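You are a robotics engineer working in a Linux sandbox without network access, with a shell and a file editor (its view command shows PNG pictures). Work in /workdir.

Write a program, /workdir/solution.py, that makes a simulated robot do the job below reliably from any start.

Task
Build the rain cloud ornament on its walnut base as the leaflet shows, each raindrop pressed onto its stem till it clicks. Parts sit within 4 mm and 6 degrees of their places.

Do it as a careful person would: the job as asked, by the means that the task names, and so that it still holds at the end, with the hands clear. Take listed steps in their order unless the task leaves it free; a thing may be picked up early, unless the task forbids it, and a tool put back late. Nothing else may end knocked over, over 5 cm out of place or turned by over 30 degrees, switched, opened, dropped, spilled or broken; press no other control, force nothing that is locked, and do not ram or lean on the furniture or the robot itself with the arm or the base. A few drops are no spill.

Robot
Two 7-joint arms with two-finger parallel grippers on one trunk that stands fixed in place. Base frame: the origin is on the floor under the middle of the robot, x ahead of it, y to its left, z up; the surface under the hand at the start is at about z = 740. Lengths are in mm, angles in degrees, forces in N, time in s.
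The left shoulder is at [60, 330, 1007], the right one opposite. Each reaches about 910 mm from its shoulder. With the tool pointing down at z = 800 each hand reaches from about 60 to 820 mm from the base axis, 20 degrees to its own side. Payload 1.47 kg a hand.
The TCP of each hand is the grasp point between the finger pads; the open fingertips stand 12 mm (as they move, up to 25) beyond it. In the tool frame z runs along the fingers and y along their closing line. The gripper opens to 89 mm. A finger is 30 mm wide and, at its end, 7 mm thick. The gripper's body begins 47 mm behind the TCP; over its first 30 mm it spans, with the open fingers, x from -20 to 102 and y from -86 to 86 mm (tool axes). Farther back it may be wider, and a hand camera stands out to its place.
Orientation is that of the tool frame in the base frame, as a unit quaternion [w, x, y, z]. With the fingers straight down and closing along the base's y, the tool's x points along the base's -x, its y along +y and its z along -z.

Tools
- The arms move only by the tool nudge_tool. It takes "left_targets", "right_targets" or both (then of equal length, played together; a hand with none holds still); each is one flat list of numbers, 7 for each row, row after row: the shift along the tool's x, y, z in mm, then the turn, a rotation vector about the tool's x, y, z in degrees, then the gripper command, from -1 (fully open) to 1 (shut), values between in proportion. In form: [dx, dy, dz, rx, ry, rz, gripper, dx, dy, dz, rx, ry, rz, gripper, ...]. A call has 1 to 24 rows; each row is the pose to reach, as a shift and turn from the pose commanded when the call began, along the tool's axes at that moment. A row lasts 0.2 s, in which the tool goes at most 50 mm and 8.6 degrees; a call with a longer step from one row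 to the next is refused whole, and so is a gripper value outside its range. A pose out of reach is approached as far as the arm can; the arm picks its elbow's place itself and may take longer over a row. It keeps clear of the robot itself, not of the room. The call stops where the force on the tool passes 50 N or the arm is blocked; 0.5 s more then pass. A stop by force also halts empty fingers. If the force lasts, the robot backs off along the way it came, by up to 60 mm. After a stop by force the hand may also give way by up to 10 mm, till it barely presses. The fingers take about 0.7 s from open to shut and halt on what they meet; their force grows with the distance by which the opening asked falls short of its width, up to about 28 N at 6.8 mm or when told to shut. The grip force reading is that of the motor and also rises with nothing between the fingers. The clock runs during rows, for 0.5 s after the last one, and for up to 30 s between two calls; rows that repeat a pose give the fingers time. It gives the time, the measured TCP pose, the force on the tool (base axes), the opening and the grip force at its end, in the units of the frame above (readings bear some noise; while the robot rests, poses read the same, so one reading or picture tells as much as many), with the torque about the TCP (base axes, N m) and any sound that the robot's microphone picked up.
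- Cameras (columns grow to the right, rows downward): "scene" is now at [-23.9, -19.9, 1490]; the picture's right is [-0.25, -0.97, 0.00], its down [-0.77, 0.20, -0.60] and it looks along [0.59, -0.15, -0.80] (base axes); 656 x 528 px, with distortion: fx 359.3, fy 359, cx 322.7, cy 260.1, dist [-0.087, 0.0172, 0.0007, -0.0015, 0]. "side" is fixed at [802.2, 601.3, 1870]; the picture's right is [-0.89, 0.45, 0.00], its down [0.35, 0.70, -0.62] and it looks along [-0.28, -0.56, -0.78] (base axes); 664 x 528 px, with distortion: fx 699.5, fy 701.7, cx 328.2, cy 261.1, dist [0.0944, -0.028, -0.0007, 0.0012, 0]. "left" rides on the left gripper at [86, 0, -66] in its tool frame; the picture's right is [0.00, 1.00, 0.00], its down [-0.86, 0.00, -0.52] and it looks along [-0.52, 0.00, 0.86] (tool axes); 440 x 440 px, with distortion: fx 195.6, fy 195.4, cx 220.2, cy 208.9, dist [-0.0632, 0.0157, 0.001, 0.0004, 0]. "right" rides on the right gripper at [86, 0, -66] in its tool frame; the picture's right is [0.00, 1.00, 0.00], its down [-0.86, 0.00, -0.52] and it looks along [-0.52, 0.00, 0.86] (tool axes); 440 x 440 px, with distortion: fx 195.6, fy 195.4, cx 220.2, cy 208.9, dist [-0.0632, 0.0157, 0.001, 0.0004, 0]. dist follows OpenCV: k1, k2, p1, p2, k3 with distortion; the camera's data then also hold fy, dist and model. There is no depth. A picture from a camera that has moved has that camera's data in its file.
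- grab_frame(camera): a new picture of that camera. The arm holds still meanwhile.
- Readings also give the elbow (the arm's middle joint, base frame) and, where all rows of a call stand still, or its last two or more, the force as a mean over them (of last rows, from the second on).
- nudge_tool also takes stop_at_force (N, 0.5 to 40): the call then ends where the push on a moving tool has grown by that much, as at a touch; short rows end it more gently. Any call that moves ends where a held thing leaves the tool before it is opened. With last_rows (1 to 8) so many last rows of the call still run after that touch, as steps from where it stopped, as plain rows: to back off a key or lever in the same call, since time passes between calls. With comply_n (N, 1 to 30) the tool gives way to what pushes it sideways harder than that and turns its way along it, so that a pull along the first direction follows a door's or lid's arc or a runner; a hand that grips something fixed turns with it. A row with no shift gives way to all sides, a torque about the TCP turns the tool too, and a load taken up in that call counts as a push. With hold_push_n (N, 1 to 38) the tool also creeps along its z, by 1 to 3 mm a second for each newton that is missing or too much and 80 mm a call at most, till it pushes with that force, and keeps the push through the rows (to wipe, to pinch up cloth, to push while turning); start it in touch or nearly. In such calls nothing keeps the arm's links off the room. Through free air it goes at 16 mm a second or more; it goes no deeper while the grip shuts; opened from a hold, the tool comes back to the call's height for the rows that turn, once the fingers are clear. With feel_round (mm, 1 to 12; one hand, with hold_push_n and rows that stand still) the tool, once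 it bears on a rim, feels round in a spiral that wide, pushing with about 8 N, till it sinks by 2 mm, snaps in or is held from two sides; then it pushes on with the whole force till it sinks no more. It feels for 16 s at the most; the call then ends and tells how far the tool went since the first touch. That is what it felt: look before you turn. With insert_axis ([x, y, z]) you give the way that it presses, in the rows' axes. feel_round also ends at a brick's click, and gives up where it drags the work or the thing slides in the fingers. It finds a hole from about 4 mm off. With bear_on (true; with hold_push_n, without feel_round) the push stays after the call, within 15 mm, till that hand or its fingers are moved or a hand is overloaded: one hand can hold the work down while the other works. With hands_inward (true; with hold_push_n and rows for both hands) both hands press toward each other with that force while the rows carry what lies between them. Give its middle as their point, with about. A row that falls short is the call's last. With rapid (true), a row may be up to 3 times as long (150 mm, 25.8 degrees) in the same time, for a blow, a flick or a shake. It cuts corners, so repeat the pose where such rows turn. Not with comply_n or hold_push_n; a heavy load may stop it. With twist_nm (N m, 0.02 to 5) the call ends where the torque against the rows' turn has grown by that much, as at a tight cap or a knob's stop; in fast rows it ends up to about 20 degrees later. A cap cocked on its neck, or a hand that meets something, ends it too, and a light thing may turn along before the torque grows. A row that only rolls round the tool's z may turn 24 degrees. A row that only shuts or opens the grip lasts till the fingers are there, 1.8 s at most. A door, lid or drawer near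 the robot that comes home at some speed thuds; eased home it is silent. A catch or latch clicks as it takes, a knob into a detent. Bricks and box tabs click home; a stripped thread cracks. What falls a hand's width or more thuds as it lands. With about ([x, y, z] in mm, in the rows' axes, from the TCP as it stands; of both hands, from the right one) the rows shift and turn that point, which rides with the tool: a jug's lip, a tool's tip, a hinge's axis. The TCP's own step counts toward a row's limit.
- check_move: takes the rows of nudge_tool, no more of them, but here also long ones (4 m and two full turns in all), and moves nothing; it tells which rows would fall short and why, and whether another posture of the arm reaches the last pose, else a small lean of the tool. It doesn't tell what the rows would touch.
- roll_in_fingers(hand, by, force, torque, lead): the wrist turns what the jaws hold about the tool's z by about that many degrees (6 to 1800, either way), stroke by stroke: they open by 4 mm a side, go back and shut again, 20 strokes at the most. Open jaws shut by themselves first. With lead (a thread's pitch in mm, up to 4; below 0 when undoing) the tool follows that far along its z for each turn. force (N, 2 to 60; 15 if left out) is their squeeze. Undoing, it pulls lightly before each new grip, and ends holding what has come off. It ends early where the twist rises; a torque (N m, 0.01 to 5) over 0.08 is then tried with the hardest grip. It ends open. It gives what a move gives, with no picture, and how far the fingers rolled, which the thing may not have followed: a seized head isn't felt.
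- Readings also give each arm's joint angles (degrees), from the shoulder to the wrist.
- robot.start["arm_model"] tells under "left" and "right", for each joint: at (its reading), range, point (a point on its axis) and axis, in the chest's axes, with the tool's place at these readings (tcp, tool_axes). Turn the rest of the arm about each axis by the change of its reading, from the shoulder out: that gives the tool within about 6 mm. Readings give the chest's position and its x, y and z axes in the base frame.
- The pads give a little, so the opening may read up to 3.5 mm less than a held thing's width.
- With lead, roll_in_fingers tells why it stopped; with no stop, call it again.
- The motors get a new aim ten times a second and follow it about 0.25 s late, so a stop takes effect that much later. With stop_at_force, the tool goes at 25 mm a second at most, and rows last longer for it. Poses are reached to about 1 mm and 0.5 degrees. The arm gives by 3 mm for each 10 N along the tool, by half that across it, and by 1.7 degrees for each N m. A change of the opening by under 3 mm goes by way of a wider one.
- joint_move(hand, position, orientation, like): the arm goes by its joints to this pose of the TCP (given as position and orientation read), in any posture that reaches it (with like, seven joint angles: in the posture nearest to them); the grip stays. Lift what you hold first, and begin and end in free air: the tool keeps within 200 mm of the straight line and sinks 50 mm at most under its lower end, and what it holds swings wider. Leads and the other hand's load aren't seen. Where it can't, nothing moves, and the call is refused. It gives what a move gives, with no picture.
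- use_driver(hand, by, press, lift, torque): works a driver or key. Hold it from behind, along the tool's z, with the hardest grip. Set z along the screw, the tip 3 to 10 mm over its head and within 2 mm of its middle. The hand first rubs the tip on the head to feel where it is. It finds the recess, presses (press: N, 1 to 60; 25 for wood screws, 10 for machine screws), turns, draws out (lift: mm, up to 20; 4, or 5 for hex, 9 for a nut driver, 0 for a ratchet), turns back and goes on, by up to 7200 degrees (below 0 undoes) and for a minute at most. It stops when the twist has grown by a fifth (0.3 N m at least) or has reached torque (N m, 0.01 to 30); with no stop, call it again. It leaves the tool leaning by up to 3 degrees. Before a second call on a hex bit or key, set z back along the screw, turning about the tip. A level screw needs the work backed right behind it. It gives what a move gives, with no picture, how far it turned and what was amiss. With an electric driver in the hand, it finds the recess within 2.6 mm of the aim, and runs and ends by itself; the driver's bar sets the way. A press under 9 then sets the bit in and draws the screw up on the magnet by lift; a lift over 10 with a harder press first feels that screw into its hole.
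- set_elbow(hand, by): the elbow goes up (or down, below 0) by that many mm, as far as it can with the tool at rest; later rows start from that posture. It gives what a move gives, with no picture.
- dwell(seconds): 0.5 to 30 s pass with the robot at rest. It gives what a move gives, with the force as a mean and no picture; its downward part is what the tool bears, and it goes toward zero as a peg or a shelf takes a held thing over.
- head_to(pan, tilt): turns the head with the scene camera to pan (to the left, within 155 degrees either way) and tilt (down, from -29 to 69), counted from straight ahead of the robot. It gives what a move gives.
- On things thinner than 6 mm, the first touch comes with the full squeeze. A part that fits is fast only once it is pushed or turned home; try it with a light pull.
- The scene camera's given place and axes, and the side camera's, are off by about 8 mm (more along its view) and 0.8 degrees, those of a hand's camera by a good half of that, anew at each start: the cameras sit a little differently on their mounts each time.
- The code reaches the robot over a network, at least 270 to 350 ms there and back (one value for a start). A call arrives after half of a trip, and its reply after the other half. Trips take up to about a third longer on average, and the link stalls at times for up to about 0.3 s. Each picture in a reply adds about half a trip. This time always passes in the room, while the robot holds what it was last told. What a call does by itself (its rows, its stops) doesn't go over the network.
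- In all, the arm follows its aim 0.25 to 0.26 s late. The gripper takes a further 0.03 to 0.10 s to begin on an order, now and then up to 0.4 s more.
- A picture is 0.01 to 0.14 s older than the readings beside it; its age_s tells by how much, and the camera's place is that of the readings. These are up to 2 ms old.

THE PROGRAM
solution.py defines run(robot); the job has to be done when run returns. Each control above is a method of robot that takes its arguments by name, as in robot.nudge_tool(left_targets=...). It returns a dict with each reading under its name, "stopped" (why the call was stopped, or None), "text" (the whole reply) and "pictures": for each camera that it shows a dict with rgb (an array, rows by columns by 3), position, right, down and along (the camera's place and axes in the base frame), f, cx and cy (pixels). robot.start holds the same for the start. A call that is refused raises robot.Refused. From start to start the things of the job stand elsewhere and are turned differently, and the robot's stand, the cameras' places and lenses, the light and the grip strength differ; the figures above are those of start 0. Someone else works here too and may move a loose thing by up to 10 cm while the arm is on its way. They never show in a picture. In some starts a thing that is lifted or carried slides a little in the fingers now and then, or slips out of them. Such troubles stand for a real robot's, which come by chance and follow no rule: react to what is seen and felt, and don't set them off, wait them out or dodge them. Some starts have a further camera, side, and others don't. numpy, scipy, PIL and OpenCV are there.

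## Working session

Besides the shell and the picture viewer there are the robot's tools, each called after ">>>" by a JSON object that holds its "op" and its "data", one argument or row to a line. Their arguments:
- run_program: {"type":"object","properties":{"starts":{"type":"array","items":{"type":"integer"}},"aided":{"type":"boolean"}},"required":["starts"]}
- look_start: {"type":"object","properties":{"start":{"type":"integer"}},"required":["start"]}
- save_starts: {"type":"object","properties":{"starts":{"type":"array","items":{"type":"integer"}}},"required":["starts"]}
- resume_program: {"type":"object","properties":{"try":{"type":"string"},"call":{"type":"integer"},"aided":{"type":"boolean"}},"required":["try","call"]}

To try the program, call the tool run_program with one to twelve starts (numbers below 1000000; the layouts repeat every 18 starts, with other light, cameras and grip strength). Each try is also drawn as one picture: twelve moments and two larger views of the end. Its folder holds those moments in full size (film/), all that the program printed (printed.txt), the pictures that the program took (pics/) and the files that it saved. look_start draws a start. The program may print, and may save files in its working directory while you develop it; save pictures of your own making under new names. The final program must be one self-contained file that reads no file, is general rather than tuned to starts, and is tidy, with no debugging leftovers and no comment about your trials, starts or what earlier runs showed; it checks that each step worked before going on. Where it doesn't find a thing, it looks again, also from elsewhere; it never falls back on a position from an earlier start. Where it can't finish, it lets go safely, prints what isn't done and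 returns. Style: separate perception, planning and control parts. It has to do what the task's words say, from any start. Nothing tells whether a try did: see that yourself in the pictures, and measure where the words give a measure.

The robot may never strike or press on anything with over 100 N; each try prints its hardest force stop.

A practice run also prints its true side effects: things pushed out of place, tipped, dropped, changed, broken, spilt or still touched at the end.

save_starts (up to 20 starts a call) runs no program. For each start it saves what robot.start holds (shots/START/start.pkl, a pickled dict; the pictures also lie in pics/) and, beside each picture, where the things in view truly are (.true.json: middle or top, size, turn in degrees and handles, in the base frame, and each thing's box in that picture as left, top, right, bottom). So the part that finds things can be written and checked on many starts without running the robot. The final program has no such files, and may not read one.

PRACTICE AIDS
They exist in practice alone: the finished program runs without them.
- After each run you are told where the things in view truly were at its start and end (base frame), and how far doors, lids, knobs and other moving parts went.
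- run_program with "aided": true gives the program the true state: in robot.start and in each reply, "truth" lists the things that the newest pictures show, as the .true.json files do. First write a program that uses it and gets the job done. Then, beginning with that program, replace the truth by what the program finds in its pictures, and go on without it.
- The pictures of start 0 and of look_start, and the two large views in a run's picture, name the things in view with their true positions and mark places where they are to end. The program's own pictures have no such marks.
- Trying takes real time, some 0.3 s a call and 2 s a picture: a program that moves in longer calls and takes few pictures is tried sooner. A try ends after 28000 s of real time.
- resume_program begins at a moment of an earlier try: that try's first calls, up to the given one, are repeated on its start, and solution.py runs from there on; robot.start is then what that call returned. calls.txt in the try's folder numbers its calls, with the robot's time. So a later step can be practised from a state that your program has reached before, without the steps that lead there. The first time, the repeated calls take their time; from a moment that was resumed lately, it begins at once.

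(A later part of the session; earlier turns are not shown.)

```bash
cd /workdir; cat src/p2_plan.py
```

```text
# =============================================================================
# Planning
# =============================================================================

class Setback(Exception):
    """A step didn't work; it may work when tried again."""


Grasp = collections.namedtuple("Grasp", "pick grip width opening rise cost")
Load = collections.namedtuple("Load", "part grip width")

# Where each part is gripped: its width there, its axis along the closing line, and the heights.
GRIPS = {"short stem": [(8, 1, (48,))], "long stem": [(8, 1, (62, 78))], "post": [(10, 1, (95, 150))],
         "raindrop": [(24, 1, (9.5,))], "white cloud": [(24, 1, (84,))],
         "gray cloud": [(10, 1, (49,)), (62, 0, (44,))], "sun": [(10, 1, (62,)), (57, 0, (67.3,))]}
LYING_ROD_GRIPS = {"short stem": (48, 42), "long stem": (56, 66), "post": (90,)}
HOVER = 16.0
SPINS = np.arange(0, 360, 15.0)


def tool_pose(yaw, tilt=0.0):
    """Fingers down with the camera toward the heading yaw, then tilted to point that way."""
    return frame(yaw=yaw) @ pitch(-tilt) @ roll(180)


def tool_yaw(pose):
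    return heading(pose[..., :3, 1]) + 90


def balls(radius, xs, ys, zs):
    centres = lattice(xs, ys, zs)
    return np.c_[centres, np.full(len(centres), radius)]


BODY = np.vstack([balls(10, [-12, 12], [-43, -15, 15, 43], [-56]),
                  balls(28, [0], [-27, 0, 27], [-75, -95]),
                  balls(38, [0], [-17, 17], [-120, -145]),
                  balls(22, [-37], [0], [-95, -112]),
                  balls(24, [84, 96], [0], [-85]),
                  balls(20, [38, 60], [0], [-72, -105]),
                  balls(44, [0], [0], [-175, -210, -245])])


def hand_balls(opening, load=None):
    """The hand, and what it holds, as balls (x, y, z, radius) in the tool frame."""
    tip = finger_tip(opening)

    def pair(out):
        return [-opening / 2 - out, opening / 2 + out]

    parts = [balls(0, [-15.5, 15.5], pair(3.5), [tip]),
             balls(3.5, [-12, -6, 0, 6, 12], pair(3.5), [tip - 3.5, tip - 9]),
             balls(7, [-9, 0, 9], pair(6.5), [tip - 17, tip - 26, tip - 35]),
             balls(12, [-4, 4], pair(14), [tip - 47, tip - 62]),
             balls(11, [0], pair(28), [tip - 56]),
             balls(12, [0], pair(41), [tip - 68, tip - 82]),
             BODY]
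    if load:
        for centre, half, radius in load.part.shape.boxes:
            group = balls(radius + half[1], *(c + np.linspace(-h, h, int(h / radius * 1.6) + 1) * (h > 2)
                                              for c, h in zip(centre, half)))
            parts.append(np.c_[carry(load.grip, group[:, :3]), group[:, 3]])
    return np.vstack(parts)


class Kinematics:
    """An arm's joints, to tell which poses it reaches with ease."""

    def __init__(self, model, chest):
        self.zero = np.array(model["at"], float)
        self.limits = np.array(model["range"], float)
        self.points = carry(chest, model["point"])
        self.axes = unit(np.array(model["axis"], float)) @ chest[:3, :3].T
        self.tool = chest @ frame(*model["tcp"])
        self.tool[:3, :3] = chest[:3, :3] @ np.array(model["tool_axes"]).T
        self.shoulder = self.points[1]
        self.length = np.linalg.norm(np.diff(self.points[[1, 3, 5]], axis=0), axis=1).sum()
        self.sense = np.sign(self.axes[0, 2])

    def azimuth(self, points):
        return heading(points - self.shoulder)

    def twist(self, poses):
        """The tool's yaw against the arm's plane; the last joint has to turn about so far."""
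        return wrap(tool_yaw(poses) - self.azimuth(carry(poses, [0, 0, -250])))

    def forward(self, angles):
        pose = np.tile(np.eye(4), (len(angles), 1, 1))
        points, axes = [], []
        for point, axis, turn in zip(self.points, self.axes, (angles - self.zero).T):
            points.append(carry(pose, point))
            axes.append(pose[:, :3, :3] @ axis)
            pose = pose @ motion(np.c_[np.tile(point, (len(turn), 1)), np.outer(turn, axis)]) @ frame(*-point)
        return pose @ self.tool, np.stack(points, 1), np.stack(axes, 1)

    def solve(self, poses):
        """Elbow-up joint angles for poses, the joints' places, and how far each pose is missed."""
        angles = np.tile([0.0, 0, 0, 90, 0, 90, 0], (len(poses), 1))
        angles[:, 0] = self.sense * self.azimuth(poses[:, :3, 3])
        angles[:, 6] = -self.sense * self.twist(poses)
        elbow_up = np.tile(0.03 * np.eye(7)[:, [2, 4]], (len(poses), 1, 1))
        for _ in range(16):
            now, points, axes = self.forward(angles)
            shift = poses[:, :3, 3] - now[:, :3, 3]
            turn = Rotation.from_matrix(poses[:, :3, :3] @ np.swapaxes(now[:, :3, :3], 1, 2)).as_rotvec()
            error = np.c_[shift / 300, turn, -0.03 * np.radians(angles[:, [2, 4]])]
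            slope = np.dstack([np.cross(axes, now[:, None, :3, 3] - points) / 300, axes, elbow_up])
            normal = slope @ np.swapaxes(slope, 1, 2) + 1e-3 * np.eye(7)
            step = np.degrees(np.linalg.solve(normal, slope @ error[..., None]))[..., 0]
            step *= np.minimum(1, 25 / (abs(step).max(1, keepdims=True) + 1e-9))
            angles = np.clip(angles + step, self.limits[:, 0] + 3, self.limits[:, 1] - 3)
        return angles, points, 300 * np.linalg.norm(error[:, :6], axis=1)

    def strain(self, poses):
        """A cost for poses near the end of the arm's reach or a joint's range; and the forearm as balls."""
        angles, points, miss = self.solve(poses)
        slack = np.minimum(angles - self.limits[:, 0], self.limits[:, 1] - angles).min(1)
        stretch = np.linalg.norm(points[:, 5] - self.shoulder, axis=1) / self.length
        bend = 2 * np.degrees(np.arccos(np.minimum(stretch, 1)))
        cost = np.exp((20 - bend) / 7) + 3 * np.exp(-slack / 9) + 0.4 * np.exp(-np.maximum(angles[:, 5], -5) / 12)
        forearm = points[:, 5:6] + np.linspace(0, 0.6, 4)[:, None] * (points[:, 3:4] - points[:, 5:6])
        return np.where((miss < 1.5) & (bend > 9), cost, np.inf), forearm


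class Planner:
    """Chooses grasps, viewpoints and ways for one arm."""

    def __init__(self, kinematics, room):
        self.kinematics = kinematics
        self.room = room
        self.random = np.random.default_rng(0)

    def crowding(self, centres, radii, ignore=(), scale=7.0):
        """For each set of balls, a cost for being near things; infinite where one touches."""
        floor = (centres[..., 2] - radii - np.minimum(0.4 * radii, 10)).min(-1) - self.room.table
        cost = np.where(floor < -1.0, np.inf, 0.0)
        for thing in self.room.things:
            if thing not in ignore:
                corners = carry(thing.pose, thing.shape.skin)
                margin = (radii + 6 * scale)[..., None]
                near = np.all((centres > corners.min(0) - margin) & (centres < corners.max(0) + margin), -1)
                gaps = np.full(near.shape, 999.0)
                gaps[near] = thing.distance(centres[near])
                gap = (gaps - radii).min(-1)
                cost += np.where(gap < 0.5, np.inf, 2 * np.exp(-np.maximum(gap, 0) / scale))
        if self.room.clutter:
            gap = (self.room.clutter.distance(centres) - radii).min(-1)
            cost += np.where(gap < 0.5, np.inf, np.exp(-np.maximum(gap, 0) / scale))
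            cost += np.exp(-np.maximum((self.room.clutter.headroom(centres) - radii).min(-1), 0) / scale)
        return cost

    def station_cost(self, poses, opening, rises=(0,), ignore=(), load=None, scale=7.0):
        """How awkward each pose is for hand and arm, there and straight above it."""
        hand = hand_balls(opening, load)
        cost = np.where(poses[:, 2, 2] < -0.15, 0.0, np.inf)
        for rise in rises:
            alive = np.isfinite(cost)
            cost[alive] += self.crowding(carry(raised(poses[alive], rise), hand[:, :3]), hand[:, 3], ignore, scale)
        for rise in {rises[0], rises[-1]}:
            alive = np.isfinite(cost)
            if alive.any():
                strain, forearm = self.kinematics.strain(raised(poses[alive], rise))
                cost[alive] += 1.5 * strain + self.crowding(forearm, np.full(4, 58.0), ignore, scale)
        return cost / len(rises)

    # ---- Grasps -------------------------------------------------------------

    def holds(self, part):
        """The ways to hold a part as it stands or lies: tool pose, width, contact point, cost."""
        if part.support:
            floor = carry(part.support.pose, part.support.shape.corners)[:, 2].max()
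        else:
            floor = carry(part.pose, part.shape.corners)[:, 2].min()
        for width, axis, heights in GRIPS[part.kind]:
            closing = part.pose[:3, axis]
            if part.shape.round and not part.upright:
                closing, heights = np.cross(part.pose[:3, 2], UP), LYING_ROD_GRIPS.get(part.kind, heights)
            if abs(closing[2]) > 0.5:
                continue
            sides = (90,) if part.shape.round and part.upright else (90, -90)
            for height, side, tilt in itertools.product(heights, sides, np.arange(-52.5, 53, 7.5)):
                contact = carry(part.pose, [0, 0, height])
                inward, deep = pad_place(contact[2] - floor - 1.0, tilt)
                pad = frame((15.5 - inward) * np.sign(tilt), 0, deep - finger_tip(width))
                pose = shifted(tool_pose(heading(closing) + side, tilt), contact) @ pad
                cost = 0.2 * (tilt / 30) ** 2 + 2 / min(inward, deep) + (width > 50) + max(height - 70, 0) / 80
                if np.min(part.distance(carry(pose, BODY[:, :3])) - BODY[:, 3]) > 5:
                    yield pose, width, contact, cost

    def grasp(self, part, goal, seat, now, daring=0.0):
        """The best grasp with which the part can be taken up and also put at the goal, or None."""
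        holds = list(self.holds(part))
        best = None
        for width in sorted({hold[1] for hold in holds}):
            poses, _, contacts, costs = map(np.array, zip(*(hold for hold in holds if hold[1] == width)))
            grips = np.linalg.inv(poses) @ part.pose
            turns, extra = pick_turns(part)
            pivots = motion(np.c_[contacts, 0 * contacts])[:, None]
            picks = pivots @ turns @ np.linalg.inv(pivots) @ poses[:, None]
            opening = min(width + (36 if part.kind == "white cloud" else 15), FULL_OPENING)
            rise = max(carry(part.pose, part.shape.corners)[:, 2].max() - contacts[:, 2].min() + 26, 40)
            taking = self.station_cost(picks.reshape(-1, 4, 4), opening, (0, rise / 2, rise), [part])
            taking = taking.reshape(len(poses), -1) + extra + costs[:, None]
            taking += abs(self.kinematics.twist(picks) - self.kinematics.twist(now)) / 1500
            taking += daring * self.random.random(taking.shape)
            places, putting = self.placings(part, grips, width, goal, seat)
            turning = abs(self.kinematics.twist(picks)[:, :, None] - self.kinematics.twist(places)[:, None]) / 1000
            total = taking[:, :, None] + putting[:, None] + turning
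            hold, turn, _ = np.unravel_index(total.argmin(), total.shape)
            if total.min() < (best.cost if best else np.inf):
                best = Grasp(picks[hold, turn], grips[hold], width, opening, rise, total.min())
        return best

    def placings(self, part, grips, width, goal, seat):
        """For each grip, the tool poses that put the part at the goal, and their costs.

        A part that sinks home by its weight may be let go a little short of it.
        """
        spins = SPINS if part.shape.round else (0, 180)
        shorts = (0, 8) if seat and not part.upright and part.kind != "raindrop" or width > 50 else (0,)
        ways = lattice([0], [0], shorts, [0], [0], spins)
        places = goal @ motion(ways) @ np.linalg.inv(grips)[:, None]
        rise = HOVER + (SEAT_DEPTH[part.kind] if seat else 0)
        cost = self.station_cost(places.reshape(-1, 4, 4), width + 9, (0, rise / 2, rise), [part])
        cost = cost.reshape(len(grips), -1) + ways[:, 2] / 8 + 0.5 * (1 + places[..., 2, 2]) ** 2
        return places, cost + (0 if part.shape.round else ways[:, 5] / 120)

    def placing(self, load, goals, seat, now, daring=0.0):
        """The best tool pose to put the held part at one of the goals; earlier ones are preferred."""
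        options = [self.placings(load.part, load.grip[None], load.width, goal, seat) for goal in goals]
        places, cost = map(np.concatenate, zip(*options))
        cost = cost + abs(self.kinematics.twist(places) - self.kinematics.twist(now)) / 1000
        cost = cost + daring * self.random.random(cost.shape) + 0.1 * np.arange(len(goals))[:, None]
        if not np.isfinite(cost.min()):
            raise Setback(f"the {load.part.kind} can't be brought to its place as it is held")
        return places.reshape(-1, 4, 4)[cost.argmin()]

    # ---- Viewpoints and ways ------------------------------------------------

    def viewpoint(self, point, yaw, distance, opening, load=None):
        """A tool pose whose camera sees a point from about the heading yaw, or None."""
        options = lattice(np.arange(-60, 61, 15), np.arange(-12, 49, 12), [1, 1.2, 1.45])
        sight = CAMERA_ON_TOOL[:3, :3] @ unit(np.array([0, -0.14, 1]))
        poses = np.array([shifted(tool_pose(yaw + turn, tilt), point)
                          @ frame(*-(CAMERA_ON_TOOL[:3, 3] + sight * distance * far)) for turn, tilt, far in options])
        cost = self.station_cost(poses, opening, load=load, scale=18.0)
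        cost += (options[:, 0] / 60) ** 2 + (options[:, 1] + 12) / 50 + 2 * (options[:, 2] - 1)
        return poses[cost.argmin()] if np.isfinite(cost.min()) else None

    def route(self, start, twist, goal, openings, load=None):
        """Tool poses that lead from the start to the goal, clear of all things."""
        way = self.arch(start, twist, goal, openings, load)
        if way is not None:
            return way
        out, back = (self.way_out(end, opening, load) for end, opening in zip((start, goal), openings))
        way = self.arch(out[-1], twist, back[-1], openings, load)
        if way is None:
            raise Setback("there is no free way for the hand")
        return np.vstack([out[1:], way, back[-2::-1]])

    def arch(self, start, twist, goal, openings, load):
        """The best way that leads straight, or up, over and down, from the start to the goal; or None."""
        ends = np.array([start, goal])
        twists = self.kinematics.twist(ends)
        twists[0] = twist + wrap(twists[0] - twist)
        azimuths = self.kinematics.azimuth(carry(ends, [0, 0, -250]))
        turn = twists[1] - twists[0] + wrap(azimuths[1] - azimuths[0])
        out = (ends[:, :3, 3] - self.kinematics.shoulder) * [1, 1, 0]
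        hand, changed = (hand_balls(opening, load) for opening in openings)
        low, high = sorted(ends[:, 2, 3])
        ways = [glide(start, goal, turn)]
        for height in np.r_[high - 70:low:-70, high:max(self.room.table + 480, high + 1):35]:
            for radius in (999, 620, 500):
                pull = np.maximum(np.linalg.norm(out, axis=1, keepdims=True) - radius, 0)
                if radius == 999 or pull.max() > 15:
                    up, over = shifted(ends, np.outer(np.maximum(height - ends[:, 2, 3], 0), UP) - unit(out) * pull)
                    ways.append(np.vstack([glide(start, up), glide(up, over, turn), glide(over, goal)]))
        costs = []
        for way in ways:
            early, late = np.split(np.vstack([start[None], way]), [len(way) // 2 + 1])
            centres = np.vstack([carry(early, hand[:, :3]), carry(late, changed[:, :3])])
            cost = sum(self.crowding(centres[:-1] + share * np.diff(centres, axis=0), hand[:, 3], scale=9.0)
                       for share in (0.34, 0.67, 1))
            costs.append(leaving(cost).sum() + 0.15 * len(way))
        for i in np.argsort(costs)[:np.isfinite(costs).sum()]:
            strain, forearm = self.kinematics.strain(ways[i])
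            if np.isfinite(strain + self.crowding(forearm, np.full(4, 58.0)))[2:].all():
                return ways[i]
        return None

    def way_out(self, pose, opening, load):
        """Poses that lead from a cramped one, round a bend, to the open air nearer the shoulder."""
        out = (pose[:3, 3] - self.kinematics.shoulder) * [1, 1, 0]
        haven = shifted(pose, 480 * unit(out) - out + max(self.room.table + 330 - pose[2, 3], 0) * UP)
        offsets = self.random.normal([0, 0, 30, 0, 0, 0], [60, 60, 40, 4, 8, 10], (60, 6))
        ways = [np.vstack([glide(pose, bend, step=15.0), glide(bend, haven, step=25.0)])
                for bend in shifted(pose @ motion(offsets * [0, 0, 0, 1, 1, 1]), offsets[:, :3] - 50 * unit(out))]
        costs = np.split(self.station_cost(np.vstack(ways), opening, load=load), np.cumsum([*map(len, ways)])[:-1])
        costs = [leaving(cost).sum() for cost in costs]
        return np.vstack([pose[None], ways[np.argmin(costs)]]) if np.isfinite(min(costs)) else pose[None]


def leaving(costs):
    """The costs along a way, allowing that the hand may first have to get out of a tight spot."""
    first = min(np.isfinite(costs).argmax(), 3)
    return np.r_[np.full(first, 50.0), costs[first:]]


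def pad_place(headroom, tilt):
    """Where on a tilted pad to grip: how far from its lower side and from its tip.

    headroom is how far the pad's lowest corner may reach below the grip point.
    """
    sine, cosine = abs(np.sin(np.radians(tilt))) + 1e-6, np.cos(np.radians(tilt))
    headroom = max(headroom, 2.0)
    inward = min(15.5, max(headroom / 2, headroom - 15 * cosine) / sine)
    return inward, min(15.0, (headroom - inward * sine) / cosine)


def pick_turns(part):
    """Turns of the hand about the grip point that end in the same hold, and their costs."""
    if part.shape.round and part.upright:
        return motion(np.outer(SPINS, np.eye(6)[5])), 0 * SPINS
    leans = np.array([0, -8, 8, -16, 16] if part.kind == "white cloud" else [0])
    return motion(np.outer(leans, np.r_[0, 0, 0, part.pose[:3, 0]])), abs(leans) / 5


def glide(start, goal, turn=None, step=42.0):
    """Poses on the straight way to the goal, eased at both ends; turn is the change of yaw on it."""
    turn = wrap(tool_yaw(goal) - tool_yaw(start)) if turn is None else turn
    shift = goal[:3, 3] - start[:3, 3]
    rest = difference(frame(yaw=turn) @ start, goal)[3:]
    rows = max(np.linalg.norm(shift) / step, np.hypot(turn, np.linalg.norm(rest)) / 7.5)
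    count = int(np.ceil(rows + 1e-6)) + (rows > 0.5)
    speeds = np.minimum(2, np.minimum(np.arange(count) + 1, count - np.arange(count)))
    shares = np.cumsum(speeds) / speeds.sum()
    poses = motion(np.outer(shares * turn, np.eye(6)[5])) @ start @ motion(np.outer(shares, np.r_[0, 0, 0, rest]))
    poses[:, :3, 3] = start[:3, 3] + np.outer(shares, shift)
    return poses


class SeatSearch:
    """Where to try for a seat, as offsets along the pads and across them; each miss rules out a patch."""

    STEPS = np.arange(-7, 7.1, 0.5)

    def __init__(self):
        self.offsets = lattice(self.STEPS, self.STEPS)
        self.chance = (1 + ((self.offsets / [1.6, 0.9]) ** 2).sum(1)) ** -2.0

    def missed(self, offset):
        self.chance *= 1 - 0.7 * np.exp(-np.linalg.norm(self.offsets - offset, axis=1) ** 4)

    def best(self):
        return self.offsets[ndimage.gaussian_filter(self.chance.reshape(len(self.STEPS), -1), 1.8).argmax()]


def free_place(room, shoulders):
    """A place on the table with room around it, handy for all the given shoulders."""
    places = lattice(np.arange(300, 600, 20), np.arange(-500, 501, 20), [room.table + 15])
    gaps = np.min([obstacle.distance(places) for obstacle in room.things + [room.clutter]], 0)
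    stretch = np.max([abs(np.linalg.norm((places - shoulder)[:, :2], axis=1) - 430) for shoulder in shoulders], 0)
    return frame(*places[np.argmax(np.minimum(gaps, 110) - 0.3 * stretch), :2], room.table)
```

```bash
cd /workdir; cat src/p3_act.py; cat footer.py
```

```text
# =============================================================================
# Control
# =============================================================================

class Slipped(Setback):
    """The part has left the fingers."""


class Arm:
    """One arm, with its gripper and its camera."""

    def __init__(self, robot, side, room):
        self.robot = robot
        self.side = side
        self.reading = robot.start
        chest = frame(*robot.start["chest position"])
        chest[:3, :3] = np.array(robot.start["chest axes"]).T
        self.kinematics = Kinematics(robot.start["arm_model"][side], chest)
        self.planner = Planner(self.kinematics, room)
        self.mount = Mount()
        self.offsets = collections.deque(maxlen=10)
        self.commanded = self._read_pose()
        self.grip_command = -1.0
        self.load = None
        self.sounds = ""
        outward = np.sign(self.kinematics.shoulder[1])
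        self.rest_pose = shifted(tool_pose(60 * outward), [220, 680 * outward, TABLE_Z + 380])

    def read(self, name):
        return self.reading[f"{self.side}_{name}"]

    @property
    def opening(self):
        return self.read("gripper_width")

    @property
    def pose(self):
        """Where the tool is. It comes to rest up to a few mm from its aim, to any side."""
        return self._as_pictured(self._read_pose())

    @property
    def aim(self):
        return self._as_pictured(self.commanded)

    def _as_pictured(self, pose):
        """A pose in the measure of the readings, in that of the camera's pictures."""
        return frame(*pose[:3, 3]) @ motion(np.mean(self.offsets or [np.zeros(6)], 0)) @ shifted(pose, -pose[:3, 3])

    def _read_pose(self):
        pose = frame(*self.read("position"))
        pose[:3, :3] = Rotation.from_quat(np.roll(self.read("orientation"), -1)).as_matrix()
        return pose

    @property
    def twist(self):
        return -self.kinematics.sense * self.read("joint angles")[6]

    def look(self):
        picture = self.robot.grab_frame(camera=self.side)["pictures"][self.side]
        view = View(picture, self.mount, self.opening)
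        pose = self._read_pose()
        self.offsets.append((difference(pose, view.tool).reshape(2, 3) @ pose[:3, :3].T).ravel())
        return view

    def wait(self, seconds):
        self.reading = self.robot.dwell(seconds=seconds)
        self._heed()

    def _heed(self):
        self.sounds += str(self.reading.get("heard") or "")
        if self.load and (self.opening < self.load.width - 4.5 or "left the tool" in (self.reading["stopped"] or "")):
            raise Slipped(f"the {self.load.part.kind} slipped out of the fingers")

    # ---- Moves through free air ---------------------------------------------

    def follow(self, poses, opening=None, **options):
        """Takes the tool through poses, one for each row; tells whether it went all the way."""
        grips = np.full(len(poses), self.grip_command)
        if opening is not None:
            grips[len(poses) // 2:] = self.grip_command = max(1 - 2 * opening / FULL_OPENING, -1.0)
        return all(self._nudge(np.array(poses[first:first + 22]), grips[first:first + 22], options)
                   for first in range(0, len(poses), 22))

    def _nudge(self, poses, grips, options):
        rows = difference(self.aim, poses)
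        self.reading = self.robot.nudge_tool(**{f"{self.side}_targets": np.c_[rows, grips].ravel().tolist()}, **options)
        stopped, way = self.reading["stopped"], rows[-1]
        gone = difference(self.commanded, self._read_pose())
        if stopped:
            way = way * (gone[:3] @ way[:3]) / (way[:3] @ way[:3] + 1e-9) if "row's line" in stopped else gone
        astray = np.linalg.norm(difference(motion(way), motion(gone))) > 7 + 0.015 * np.linalg.norm(way[:3])
        self.commanded = self.commanded @ motion(gone if astray else way)
        self.commanded = self.commanded @ motion(0.08 * difference(self.commanded, self._read_pose()))
        self._heed()
        return not (stopped or astray)

    def move(self, goal, step=42.0, **options):
        return self.follow(glide(self.aim, goal, step=step), **options)

    def travel(self, goal, opening=None):
        """Goes to a pose by a free way; an empty hand sets its opening halfway."""
        way = self.planner.route(self.aim, self.twist, goal, (self.opening, opening or self.opening), self.load)
        if not self.follow(way, opening):
            raise Setback(f"the {self.side} arm fell short: {self.reading['stopped'] or 'out of reach'}")

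    def unwind(self, goal):
        """Goes by the joints to a pose in free air, arriving with the elbow up."""
        angles = self.kinematics.solve(goal[None])[0][0]
        orientation = np.roll(Rotation.from_matrix(goal[:3, :3]).as_quat(), 1)
        self.reading = self.robot.joint_move(hand=self.side, position=goal[:3, 3].tolist(),
                                             orientation=orientation.tolist(), like=angles.tolist())
        self.commanded = self._read_pose() if self.reading["stopped"] else goal

    def look_at(self, point, yaw, distance=300.0):
        """A list with a view of the point from about that heading; empty if there is no way to get one."""
        pose = self.planner.viewpoint(point, yaw, distance, self.opening if self.load else FULL_OPENING, self.load)
        if pose is None:
            return []
        self.travel(pose, None if self.load else FULL_OPENING)
        return [self.look()]

    def rest(self):
        if np.linalg.norm(difference(self.pose, self.rest_pose)) > 20:
            self.travel(self.rest_pose)

    # ---- Moves near things --------------------------------------------------

    def open(self, opening):
        self.load = None
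        self.follow([self.aim], opening)

    def shut(self):
        self.follow([self.aim] * 3, 0.0)

    def feel_to(self, goal, force):
        """Goes slowly toward a pose till it meets that force; tells whether it met it."""
        return not self.move(goal, step=1.4, stop_at_force=force)

    def above(self, pose):
        return self.pose[2, 3] - pose[2, 3]

    def rise(self, by, step=20.0):
        return self.move(raised(self.aim, by), step=step)


# ---- DEV FOOTER ----
import pickle, time, traceback
np.set_printoptions(suppress=True, linewidth=200, precision=1)
class _Rec:
    def __init__(s, r):
        s._r = r; s.start = r.start; s.Refused = r.Refused; s.log = []; s.notes = []; s.t = 0; s.truth = None
    def __getattr__(s, n):
        def f(**k):
            try: r = getattr(s._r, n)(**k)
            except s.Refused as e:
                s.log.append((n, k, str(e))); raise
            d = {a: b for a, b in r.items() if a != 'text' and (a != 'pictures' or n == 'grab_frame')}
            if 'pictures' in d: d['pictures'] = {c: {a: b for a, b in p.items() if a != 'rgb'} for c, p in d['pictures'].items()}
            s.log.append((n, k, d)); s.t = r.get('time_s', s.t)
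            if n == 'grab_frame': s.truth = r.get('truth')
            if r.get('stopped') and 'as much as' not in r['stopped']: _note('STOP', r['stopped'][:60])
            for a in r:
                if 'out of reach' in a or 'fell' in a: _note('SHORT', a, r[a], r['left_joint angles'], r['right_joint angles'])
            if r.get('heard'): _note('HEARD', r['heard'])
            return r
        return f
_R = None
def _note(*a): _R.notes.append(f'{len(_R.log)} t{_R.t:.0f} ' + ' '.join(map(str, a)))
_NAME = {'walnut base': 'base', 'brass post': 'post', 'small gray cloud': 'gray cloud'}
def _true(kind, mid):
    c = [t for t in _R.truth or [] if _NAME.get(t['name'], t['name']) == kind]
    return min(c, key=lambda t: np.linalg.norm(t['centre'] - mid)) if c else None
def _wrap(cls, name, after=None, before=None):
    f = getattr(cls, name)
    def g(s, *a, **k):
        if before: before(s, *a, **k)
        r = f(s, *a, **k)
        if after: after(s, r, *a, **k)
        return r
    setattr(cls, name, g)
def _tl(p): return f'{p[:3,3].round()} yaw{wrap(tool_yaw(p)):.0f} tilt{np.degrees(np.arcsin(p[2,0])):.0f}'
def _look(s, v):
    if s.load:
        t = Thing(s.load.part.kind, s.pose @ s.load.grip); u = _true(t.kind, t.middle)
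        _R.log[-1][2]['load'] = (t.kind, s.load.grip)
        if u: _note('held', t.kind, 'true-est(tool)', (u['centre'] - t.middle) @ s.pose[:3, :3], 'tilt', u['tilt'], 'w', s.opening, s.read('grip_force'))
    _R.log[-1][2]['extra'] = (s.opening, s.mount.error.copy(), [(t.kind, t.pose) for t in s.planner.room.things])
_wrap(Arm, 'look', _look)
_wrap(Job, 'take', before=lambda s, arm, part, g: _note('TAKE', arm.side[0], part.kind, _tl(g.pick), f'cost{g.cost:.1f}'))
_wrap(Job, 'seat', after=lambda s, r, arm, step, *a: _note('SEATED', step, _tl(arm.pose), np.int32(arm.read('joint angles'))))
_wrap(Arm, 'feel_to', lambda s, r, goal, f: _note('feel', f, s.pose[:3, 3] - goal[:3, 3], s.read('contact_force'), 'stop' * bool(s.reading['stopped'])))
_wrap(SeatSearch, 'missed', lambda s, r, o: _note('MISS', o))
def _tb(s, t, *a, **k): s._b = t.pose
def _ta(s, r, t, views, *a, **k):
    u = _true(t.kind, t.middle)
    _note('track', t.kind, r, f'{s.belief(t, views):.2f}', difference(s._b, t.pose)[[0, 1, 5]], 'true-est', u and (u['centre'] - t.middle))
_wrap(Room, 'track', _ta, _tb)
_wrap(Job, 'survey', lambda s, r: _note('SURVEY', [a.mount.error for a in s.arms], [(t.kind, *np.int32(t.pose[:2, 3]).tolist(), int(heading(t.pose[:3, 0]))) for t in s.room.things if not t.support]))
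_wrap(Job, 'search', before=lambda s, *a: _note('SEARCH', *a), after=lambda s, r, *a: _note('FOUND', r, s.room.things[-1].middle, s.room.things[-1].pose[:3, 2].round(2).tolist(), _true(a[0], s.room.things[-1].middle)))
_wrap(Room, 'verdict', lambda s, r, part, v: r < 1 and _note('verdict', part.kind, r))
_wrap(Job, 'set_down', before=lambda s, arm, p: _note('SETDOWN', arm.side, _tl(p)))
_wrap(Job, 'insert', before=lambda s, arm, p: _note('INSERT', _tl(p)))
_print = print
def print(*a): _print(*a); _note('PRINT', *a)
_run = run
#EXTRA
def run(robot):
    global _R
    _R = _Rec(robot)
    try: _run(_R)
    except Exception:
        print(traceback.format_exc()[-900:])
    finally:
        _print('t', _R.t, 'cpu', round(time.process_time()))
        if getattr(robot, 'replay', False) is not True:
            open('notes.txt', 'w').write('\n'.join(_R.notes) + '\n')
            pickle.dump(({k: v for k, v in robot.start.items() if k not in ('pictures', 'text')}, _R.log), open('log.pkl', 'wb'))
```

```bash
cd /workdir; cat src/p4_job.py
```

```text
# =============================================================================
# The job
# =============================================================================

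# The leaflet's steps: each part, and where it goes along the base, to the right as seen from the front.
STEPS = ([("short stem", x) for x in (-72, 0, 72)] + [("long stem", x) for x in (-36, 36)]
         + [("raindrop", x) for x in (0, -72, 72, -36, 36)] + [("post", x) for x in (-110, 110)]
         + [("white cloud", 0), ("sun", SLOT_X), ("gray cloud", -SLOT_X)])
TRIES = 8
PECKS = 14


class Job:
    def __init__(self, robot):
        self.robot = robot
        self.room = Room()
        self.arms = [Arm(robot, side, self.room) for side in ("left", "right")]
        self.helper, self.builder = self.arms
        self.base = None
        self.built = {}

    def use(self, arm):
        """Gives the table to one arm."""
        for other in self.arms:
            if other is not arm:
                other.rest()
        return arm

    def nearest_arm(self, point):
        """The arm for a place; the builder, unless the other is much nearer."""
        helper, builder = (np.linalg.norm(point - arm.kinematics.shoulder) for arm in (self.helper, self.builder))
        return self.helper if helper < builder - 80 else self.builder

    # ---- Looking around -----------------------------------------------------

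    def survey(self):
        """Finds everything on the table, and how each hand's camera sits."""
        room = self.room
        overview, views = self.overlook()
        room.discover_leaflets(overview, views)
        views = self.find_base(views)
        own = [view for view in views if view.mount is self.builder.mount]
        for kind in CONTENTS:
            self.find_fixture(kind, own)
        self.find_front(own)
        rack = room.of("rack")[0]
        other = [view for view in views if view.mount is self.helper.mount]
        other += self.circle(self.use(self.helper), rack.middle, (90, 0, -90, -150))
        fit(room.of("base", "rack", "post"), other, FIXED, room.things, WIDE_SEARCH, mount=self.helper.mount)
        views = own + other
        for leaflet in room.of("leaflet"):
            fit([leaflet], views, ON_TABLE, room.things, WIDE_SEARCH)
        for kind, count in LOOSE_PARTS.items():
            room.discover(kind, views, count)
            room.strays += [(kind, self.base.middle)] * (count - len(room.of(kind)))
        room.clutter = Clutter(views, room.things, room.table)
        if room.strays:
            self.find_strays()
            room.clutter = Clutter(views, room.things, room.table)

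    def overlook(self):
        """First views from high above the table: the head's, and some of each hand."""
        def stations(arm, *places):
            for x, y, yaw in places:
                arm.unwind(shifted(tool_pose(yaw, 15), [x, y, TABLE_Z + 370]))
                yield arm.look()

        left, right = self.arms
        for arm in (right, left):
            arm.rise(max(TABLE_Z + 360 - arm.pose[2, 3], 0), step=42.0)
        right.unwind(right.rest_pose)
        views = list(stations(left, (450, 150, -20), (430, 380, 10)))
        left.rest()
        self.robot.head_to(pan=-15, tilt=48)
        overview = View(self.robot.grab_frame(camera="scene")["pictures"]["scene"], Mount())
        return overview, views + list(stations(right, (500, -450, -10), (450, -130, 10)))

    def circle(self, arm, point, turns, distance=300.0):
        """Views of a point from several sides, counted from the arm's own heading."""
        turns = sorted(wrap(np.array(turns, float)), reverse=arm.twist > 0)
        return [view for turn in turns for view in arm.look_at(point, arm.kinematics.azimuth(point) + turn, distance)]

    def sweep(self, around):
        """More and more views of the table, beginning near a point."""
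        points = lattice([340, 660], [-750, -450, -150, 150, 450], [self.room.table])
        for point in sorted(points, key=lambda p: np.linalg.norm(p - around)):
            arm = self.builder if self.builder.load or not self.room.clutter else self.nearest_arm(point)
            yield self.circle(self.use(arm), point, (-35, 35), 380.0)

    def find_base(self, views):
        """Finds the base, and with it the table's height and how the builder's camera sits."""
        for more in itertools.chain([[]], self.sweep(self.builder.pose[:3, 3])):
            views = views + more
            for base in spot("base", views, self.room.table, self.room.things):
                self.builder = self.nearest_arm(base.middle)
                self.helper = next(arm for arm in self.arms if arm is not self.builder)
                turn = heading(base.pose[:3, 0]) - self.builder.kinematics.azimuth(base.middle)
                views += self.circle(self.use(self.builder), base.middle, turn + np.arange(4) * 90, 315.0)
                own = [view for view in views if view.mount is self.builder.mount]
                fit([base], own, (30, 30, 3, 0, 0, 10), (), WIDE_SEARCH, mount=self.builder.mount)
                if self.room.belief(base, own) > 0.78:
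                    self.base, self.room.table = base, base.pose[2, 3]
                    self.room.things.append(base)
                    return views
                self.builder.mount.error = np.zeros(6)
        raise Setback("the base is not to be seen")

    def find_fixture(self, kind, views):
        for more in itertools.chain([[]], self.sweep(self.base.middle)):
            views += more
            if self.room.discover_fixture(kind, views):
                return
        raise Setback(f"the {kind} is not to be seen")

    def find_front(self, views):
        """Turns the base's frame so that its brass plate is at the front."""
        for turn in (None, 90, -90, 60, -60, 120, -120):
            if turn:
                face = carry(self.base.pose, [0, 48 * np.sign(turn), 13])
                views = views + self.builder.look_at(face, heading(self.base.pose[:3, 0]) + turn, 260.0)
            side = plate_side(self.base, views, self.room.things)
            if side:
                self.base.pose = self.base.pose @ frame(yaw=90 + 90 * side)
                return
        raise Setback("the base's plate is not to be seen")

    def find_strays(self):
        while self.room.strays:
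            self.search(*self.room.strays.pop())

    def search(self, kind, around):
        """Looks for a part: in a seat under a point, then near it, then all over the table; tells whether it showed."""
        for part in self.empty_seats(kind):
            if np.linalg.norm((part.middle - around)[:2]) < 10 and self.verdict(part, []) > 0:
                self.room.things.append(part)
                return True
        around = np.r_[around[:2], self.room.table]
        views = self.circle(self.use(self.nearest_arm(around)), around, (-50, 50), 340.0)
        for views in itertools.chain([views], self.sweep(around)):
            for guess in self.room.guesses(kind, views):
                arm = self.use(self.nearest_arm(guess.middle))
                close = self.circle(arm, guess.middle, (-80, 0, 80), 190.0 + LENGTH[kind] / 2)
                if self.room.confirm(guess, close):
                    return True
        return False

    def empty_seats(self, kind):
        """A part of that kind in each seat that it may have dropped into."""
        parts = [Thing(kind, fixture.pose @ frame(*place), fixture) for fixture in self.room.of(*CONTENTS)
                 for name, place in CONTENTS[fixture.kind] if name == kind]
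        parts += [Thing(kind, *self.goal(step)) for step in self.steps_left()[:1] if step[0] == kind]
        return [part for part in parts if all(other.distance(part.middle) > 0 for other in self.room.of(kind))]

    def verdict(self, part, views):
        """1 if the part is in its place, -1 if not, 0 if that doesn't show; more views are added as needed."""
        verdicts = [self.room.verdict(part, view) for view in views]
        for turn in (0, -70, 70):
            if 1 not in verdicts:
                more = self.circle(self.use(self.builder), part.middle, [turn], 200.0 + LENGTH[part.kind])
                verdicts += [self.room.verdict(part, view) for view in more]
                views += more
        return 1 if 1 in verdicts else -int(sum(verdicts) < -1)

    def track_base(self, view):
        """Brings the base's pose up to date; tells whether it still stood where it was."""
        before = self.base.pose
        if self.room.track(self.base, [view]):
            return np.linalg.norm(difference(before, self.base.pose)) < 3
        for views in itertools.chain([self.circle(self.builder, self.base.middle, (-60, 60), 380.0)],
                                     self.sweep(self.base.middle)):
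            if self.room.relocate(self.base, views):
                return False
        raise Setback("the base is not to be seen")

    # ---- Building -----------------------------------------------------------

    def steps_left(self):
        return [step for step in STEPS if step not in self.built]

    def build(self):
        setbacks = collections.Counter()
        while self.steps_left():
            step = self.steps_left()[0]
            try:
                self.find_strays()
                self.fit_part(step, setbacks[step])
                if not self.steps_left():
                    self.inspect()
            except (Setback, self.robot.Refused) as setback:
                print(f"{describe(step)}: {setback}")
                self.recover()
                setbacks[step] += 1
                if setbacks[step] == TRIES:
                    raise Setback(f"{describe(step)} failed {TRIES} times") from setback

    def fit_part(self, step, attempt):
        """Takes a part of the step's kind and puts it into its seat; later attempts vary the way."""
        daring = min(0.4 * attempt, 1.5)
        if self.builder.load and (attempt % 3 == 2 or self.builder.load.part.kind != step[0]):
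            self.put_away(self.builder)
            self.inspect()
        if not self.builder.load:
            self.take(self.builder, *self.choose(step, daring))
        self.seat(self.builder, step, daring)

    def goal(self, step):
        """The pose that a step's part is to have, and the thing that it sits in or on."""
        kind, x = step
        if kind in BASE_HOLES:
            return self.base.pose @ frame(x, 0, BASE_HEIGHT - HOLE_DEPTH), self.base
        if kind == "raindrop":
            stem = self.built.get(("short stem", x)) or self.built["long stem", x]
            return stem.pose @ frame(z=LENGTH[stem.kind] - SEAT_DEPTH[kind]), stem
        if kind == "white cloud":
            return self.base.pose @ frame(z=BASE_HEIGHT - HOLE_DEPTH + LENGTH["post"] - SEAT_DEPTH[kind]), self.base
        cloud = self.built["white cloud", 0]
        return cloud.pose @ frame(x, 0, SLOT_FLOOR), cloud

    def choose(self, step, daring):
        """The handiest loose part for a step, with its grasp; a part in an awkward place is fetched first."""
        kind, arm = step[0], self.builder
        if self.helper.load:
            self.put_away(self.helper)
        if not self.loose(kind) and not self.search(kind, self.base.middle):
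            raise Setback(f"no loose {kind} is to be seen")
        for may_fetch in (True, False):
            options = [(part, arm.planner.grasp(part, *self.goal(step), arm.pose, daring)) for part in self.loose(kind)]
            options.sort(key=lambda option: option[1].cost if option[1] else np.inf)
            part, grasp = options[0]
            budget = grasp.cost - 1 if grasp else np.inf
            if budget < 2 or not may_fetch or not any(self.fetch(part, step, budget, daring) for part, _ in options):
                break
        if not grasp:
            self.room.lose(part, part.middle)
            raise Setback(f"no hand can get at the {kind}")
        return part, grasp

    def loose(self, kind):
        return [part for part in self.room.of(kind) if part not in self.built.values()]

    def fetch(self, part, step, budget, daring):
        """Sets a part down where the builder gets at it well, if that can be done at less than some cost."""
        place = free_place(self.room, [arm.kinematics.shoulder for arm in self.arms])
        best = None
        for yaw in () if part.support else range(0, 360, 360 if part.shape.round and part.upright else 45):
            goal = place @ frame(yaw=yaw) @ part.shape.resting(part.pose)
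            then = self.builder.planner.grasp(Thing(part.kind, goal), *self.goal(step), self.builder.pose)
            for arm in self.arms if then and then.cost < budget else ():
                grasp = arm.planner.grasp(part, goal, None, arm.pose, daring)
                if grasp and grasp.cost + then.cost < budget:
                    budget, best = grasp.cost + then.cost, (arm, grasp, goal)
        if best:
            arm, grasp, goal = best
            self.take(arm, part, grasp)
            self.set_down(arm, arm.planner.placing(arm.load, [goal], None, arm.pose))
        return bool(best)

    def take(self, arm, part, grasp):
        """Looks at the part from just above it, grips it and lifts it clear."""
        self.use(arm).travel(raised(grasp.pick, grasp.rise + 10), grasp.opening)
        before, view = part.pose, arm.look()
        if not (part.support or part.lying_rod) and not self.room.track(part, [view]):
            self.room.lose(part, part.middle)
            raise Setback(f"the {part.kind} is no longer where it was")
        pick = part.pose @ np.linalg.inv(before) @ grasp.pick
        if not arm.move(raised(pick, 6), stop_at_force=5) or arm.feel_to(pick, 4) and arm.above(pick) > 3:
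            raise Setback(f"the fingers met something on the way to the {part.kind}")
        arm.shut()
        if abs(arm.opening - grasp.width) > 3:
            self.room.lose(part, part.middle)
            raise Setback(f"the fingers missed the {part.kind}")
        off = difference(arm.pose, pick) * [1, 0, 1, 0, 1, 0]
        arm.load = Load(part, motion(off) @ grasp.grip, grasp.width)
        self.room.things.remove(part)
        if not arm.rise(grasp.rise, step=10.0):
            raise Setback(f"the {part.kind} didn't come free")

    def set_down(self, arm, place):
        """Puts the held part on the table, with the tool at about that pose."""
        part, grip, width = arm.load
        self.use(arm).travel(raised(place, HOVER))
        arm.feel_to(raised(place, -8), 3)
        part.put(arm.pose @ grip)
        part.put(frame(*part.middle[:2], self.room.table) @ part.shape.resting(part.pose))
        arm.open(width + 14)
        self.room.things.append(part)
        arm.rise(50)

    def put_away(self, arm):
        """Sets the held part down on a free place, in any way in which it rests, from as low as the hand allows."""
        place = free_place(self.room, [arm.kinematics.shoulder])
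        goals = [place @ frame(z=z, yaw=yaw) @ stance for z in (0, 10, 25)
                 for stance in stances(arm.load.part.kind) for yaw in range(0, 360, 45)]
        goals.append(place @ arm.load.part.shape.resting(arm.pose @ arm.load.grip))
        self.set_down(arm, arm.planner.placing(arm.load, goals, None, arm.pose))

    def seat(self, arm, step, daring):
        """Brings the held part over its seat, pushes it home, lets go and checks that it sits."""
        part, grip, width = arm.load
        for _ in range(3):
            goal, support = self.goal(step)
            tool = np.linalg.inv(goal) @ arm.planner.placing(arm.load, [goal], support, arm.pose, daring)
            over = raised(goal @ tool, SEAT_DEPTH[part.kind] + HOVER)
            aside = 60 * np.sign(over[:3, 1] @ (arm.kinematics.shoulder - over[:3, 3])) * (part.kind == "white cloud")
            self.use(arm).travel(over @ frame(y=aside))
            view = arm.look()
            view.clear = view.without([Thing(part.kind, view.tool @ grip)])
            if support.kind == "white cloud" and self.room.track(support, [view]) or self.track_base(view):
                break
        goal, support = self.goal(step)
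        self.insert(arm, goal @ tool)
        arm.open(width + 9)
        part.put(goal, support)
        self.room.things.append(part)
        self.built[step] = part
        arm.rise(carry(goal, part.shape.corners)[:, 2].max() + 40 - arm.pose[2, 3])
        self.check([step], [arm.look()])

    def insert(self, arm, place):
        """Lowers the held part again and again around its seat till it sinks in, and pushes it home."""
        kind, foot = arm.load.part.kind, arm.load.grip[:3, 3]
        axes = frame(yaw=tool_yaw(place))[:3, :2]
        search, rim = SeatSearch(), SEAT_DEPTH[kind]
        arm.sounds = ""
        arm.move(raised(place, rim + HOVER))
        for _ in range(PECKS):
            home = shifted(place, axes @ search.best())
            arm.move(raised(home, rim + 3), stop_at_force=5)
            for force in (3, 6, 15):
                if not arm.feel_to(raised(home, -4 - force / 3), force):
                    raise Setback(f"there is nothing under the {kind}")
                left = arm.above(place)
                rim = max(rim, left)  # a part that has slid down in the fingers touches earlier
                if ("snap" in arm.sounds if kind == "raindrop" else left < 1.5) or force > 3 and left > rim - 2.5:
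                    break
            if left < rim - 6 or "snap" in arm.sounds:
                break
            search.missed((carry(arm.pose, foot) - carry(place, foot)) @ axes)
        else:
            raise Setback(f"the {kind} didn't go in")
        if kind == "raindrop" and "snap" not in arm.sounds:
            raise Setback("the raindrop didn't click")

    def check(self, steps, views):
        """Makes sure that the steps' parts sit in their places; those that don't count as not built."""
        missing = [step for step in steps if self.verdict(self.built[step], views) < 0]
        for step in missing:
            part = self.built.pop(step)
            self.room.lose(part, part.middle)
        if missing:
            raise Setback("not in its place: " + "; ".join(map(describe, missing)))

    def inspect(self):
        """Looks over all that is built."""
        self.check(list(self.built), self.circle(self.use(self.builder), self.base.middle + 130 * UP, (-40, 40), 360.0))

    def recover(self):
        """After a setback, gets both hands into free air, and notes a part that is lost."""
        for arm in self.arms:
            if np.linalg.norm(difference(arm.pose, arm.rest_pose)) < 20:
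                continue
            try:
                arm.wait(1.5)
            except Slipped:
                self.room.lose(arm.load.part, (arm.pose @ arm.load.grip)[:3, 3])
                arm.load = None
            if not arm.load:
                arm.open(max(arm.opening + 8, 20))
            arm.rise(35)

    def finish(self):
        """Lets go safely, takes both hands away, and says what isn't done."""
        for arm in self.arms:
            try:
                if arm.load:
                    self.put_away(arm)
                arm.rest()
            except (Setback, self.robot.Refused) as setback:
                print(f"Clearing the {arm.side} hand: {setback}")
        missing = [describe(step) for step in self.steps_left()]
        print("Not done: " + "; ".join(missing) if missing else "The ornament is built.")


def describe(step):
    return f"{step[0]} at {step[1]:+.0f} mm"


def run(robot):
    job = Job(robot)
    try:
        job.survey()
        job.build()
    except (Setback, robot.Refused) as setback:
        print(f"Giving up: {setback}")
    job.finish()
```

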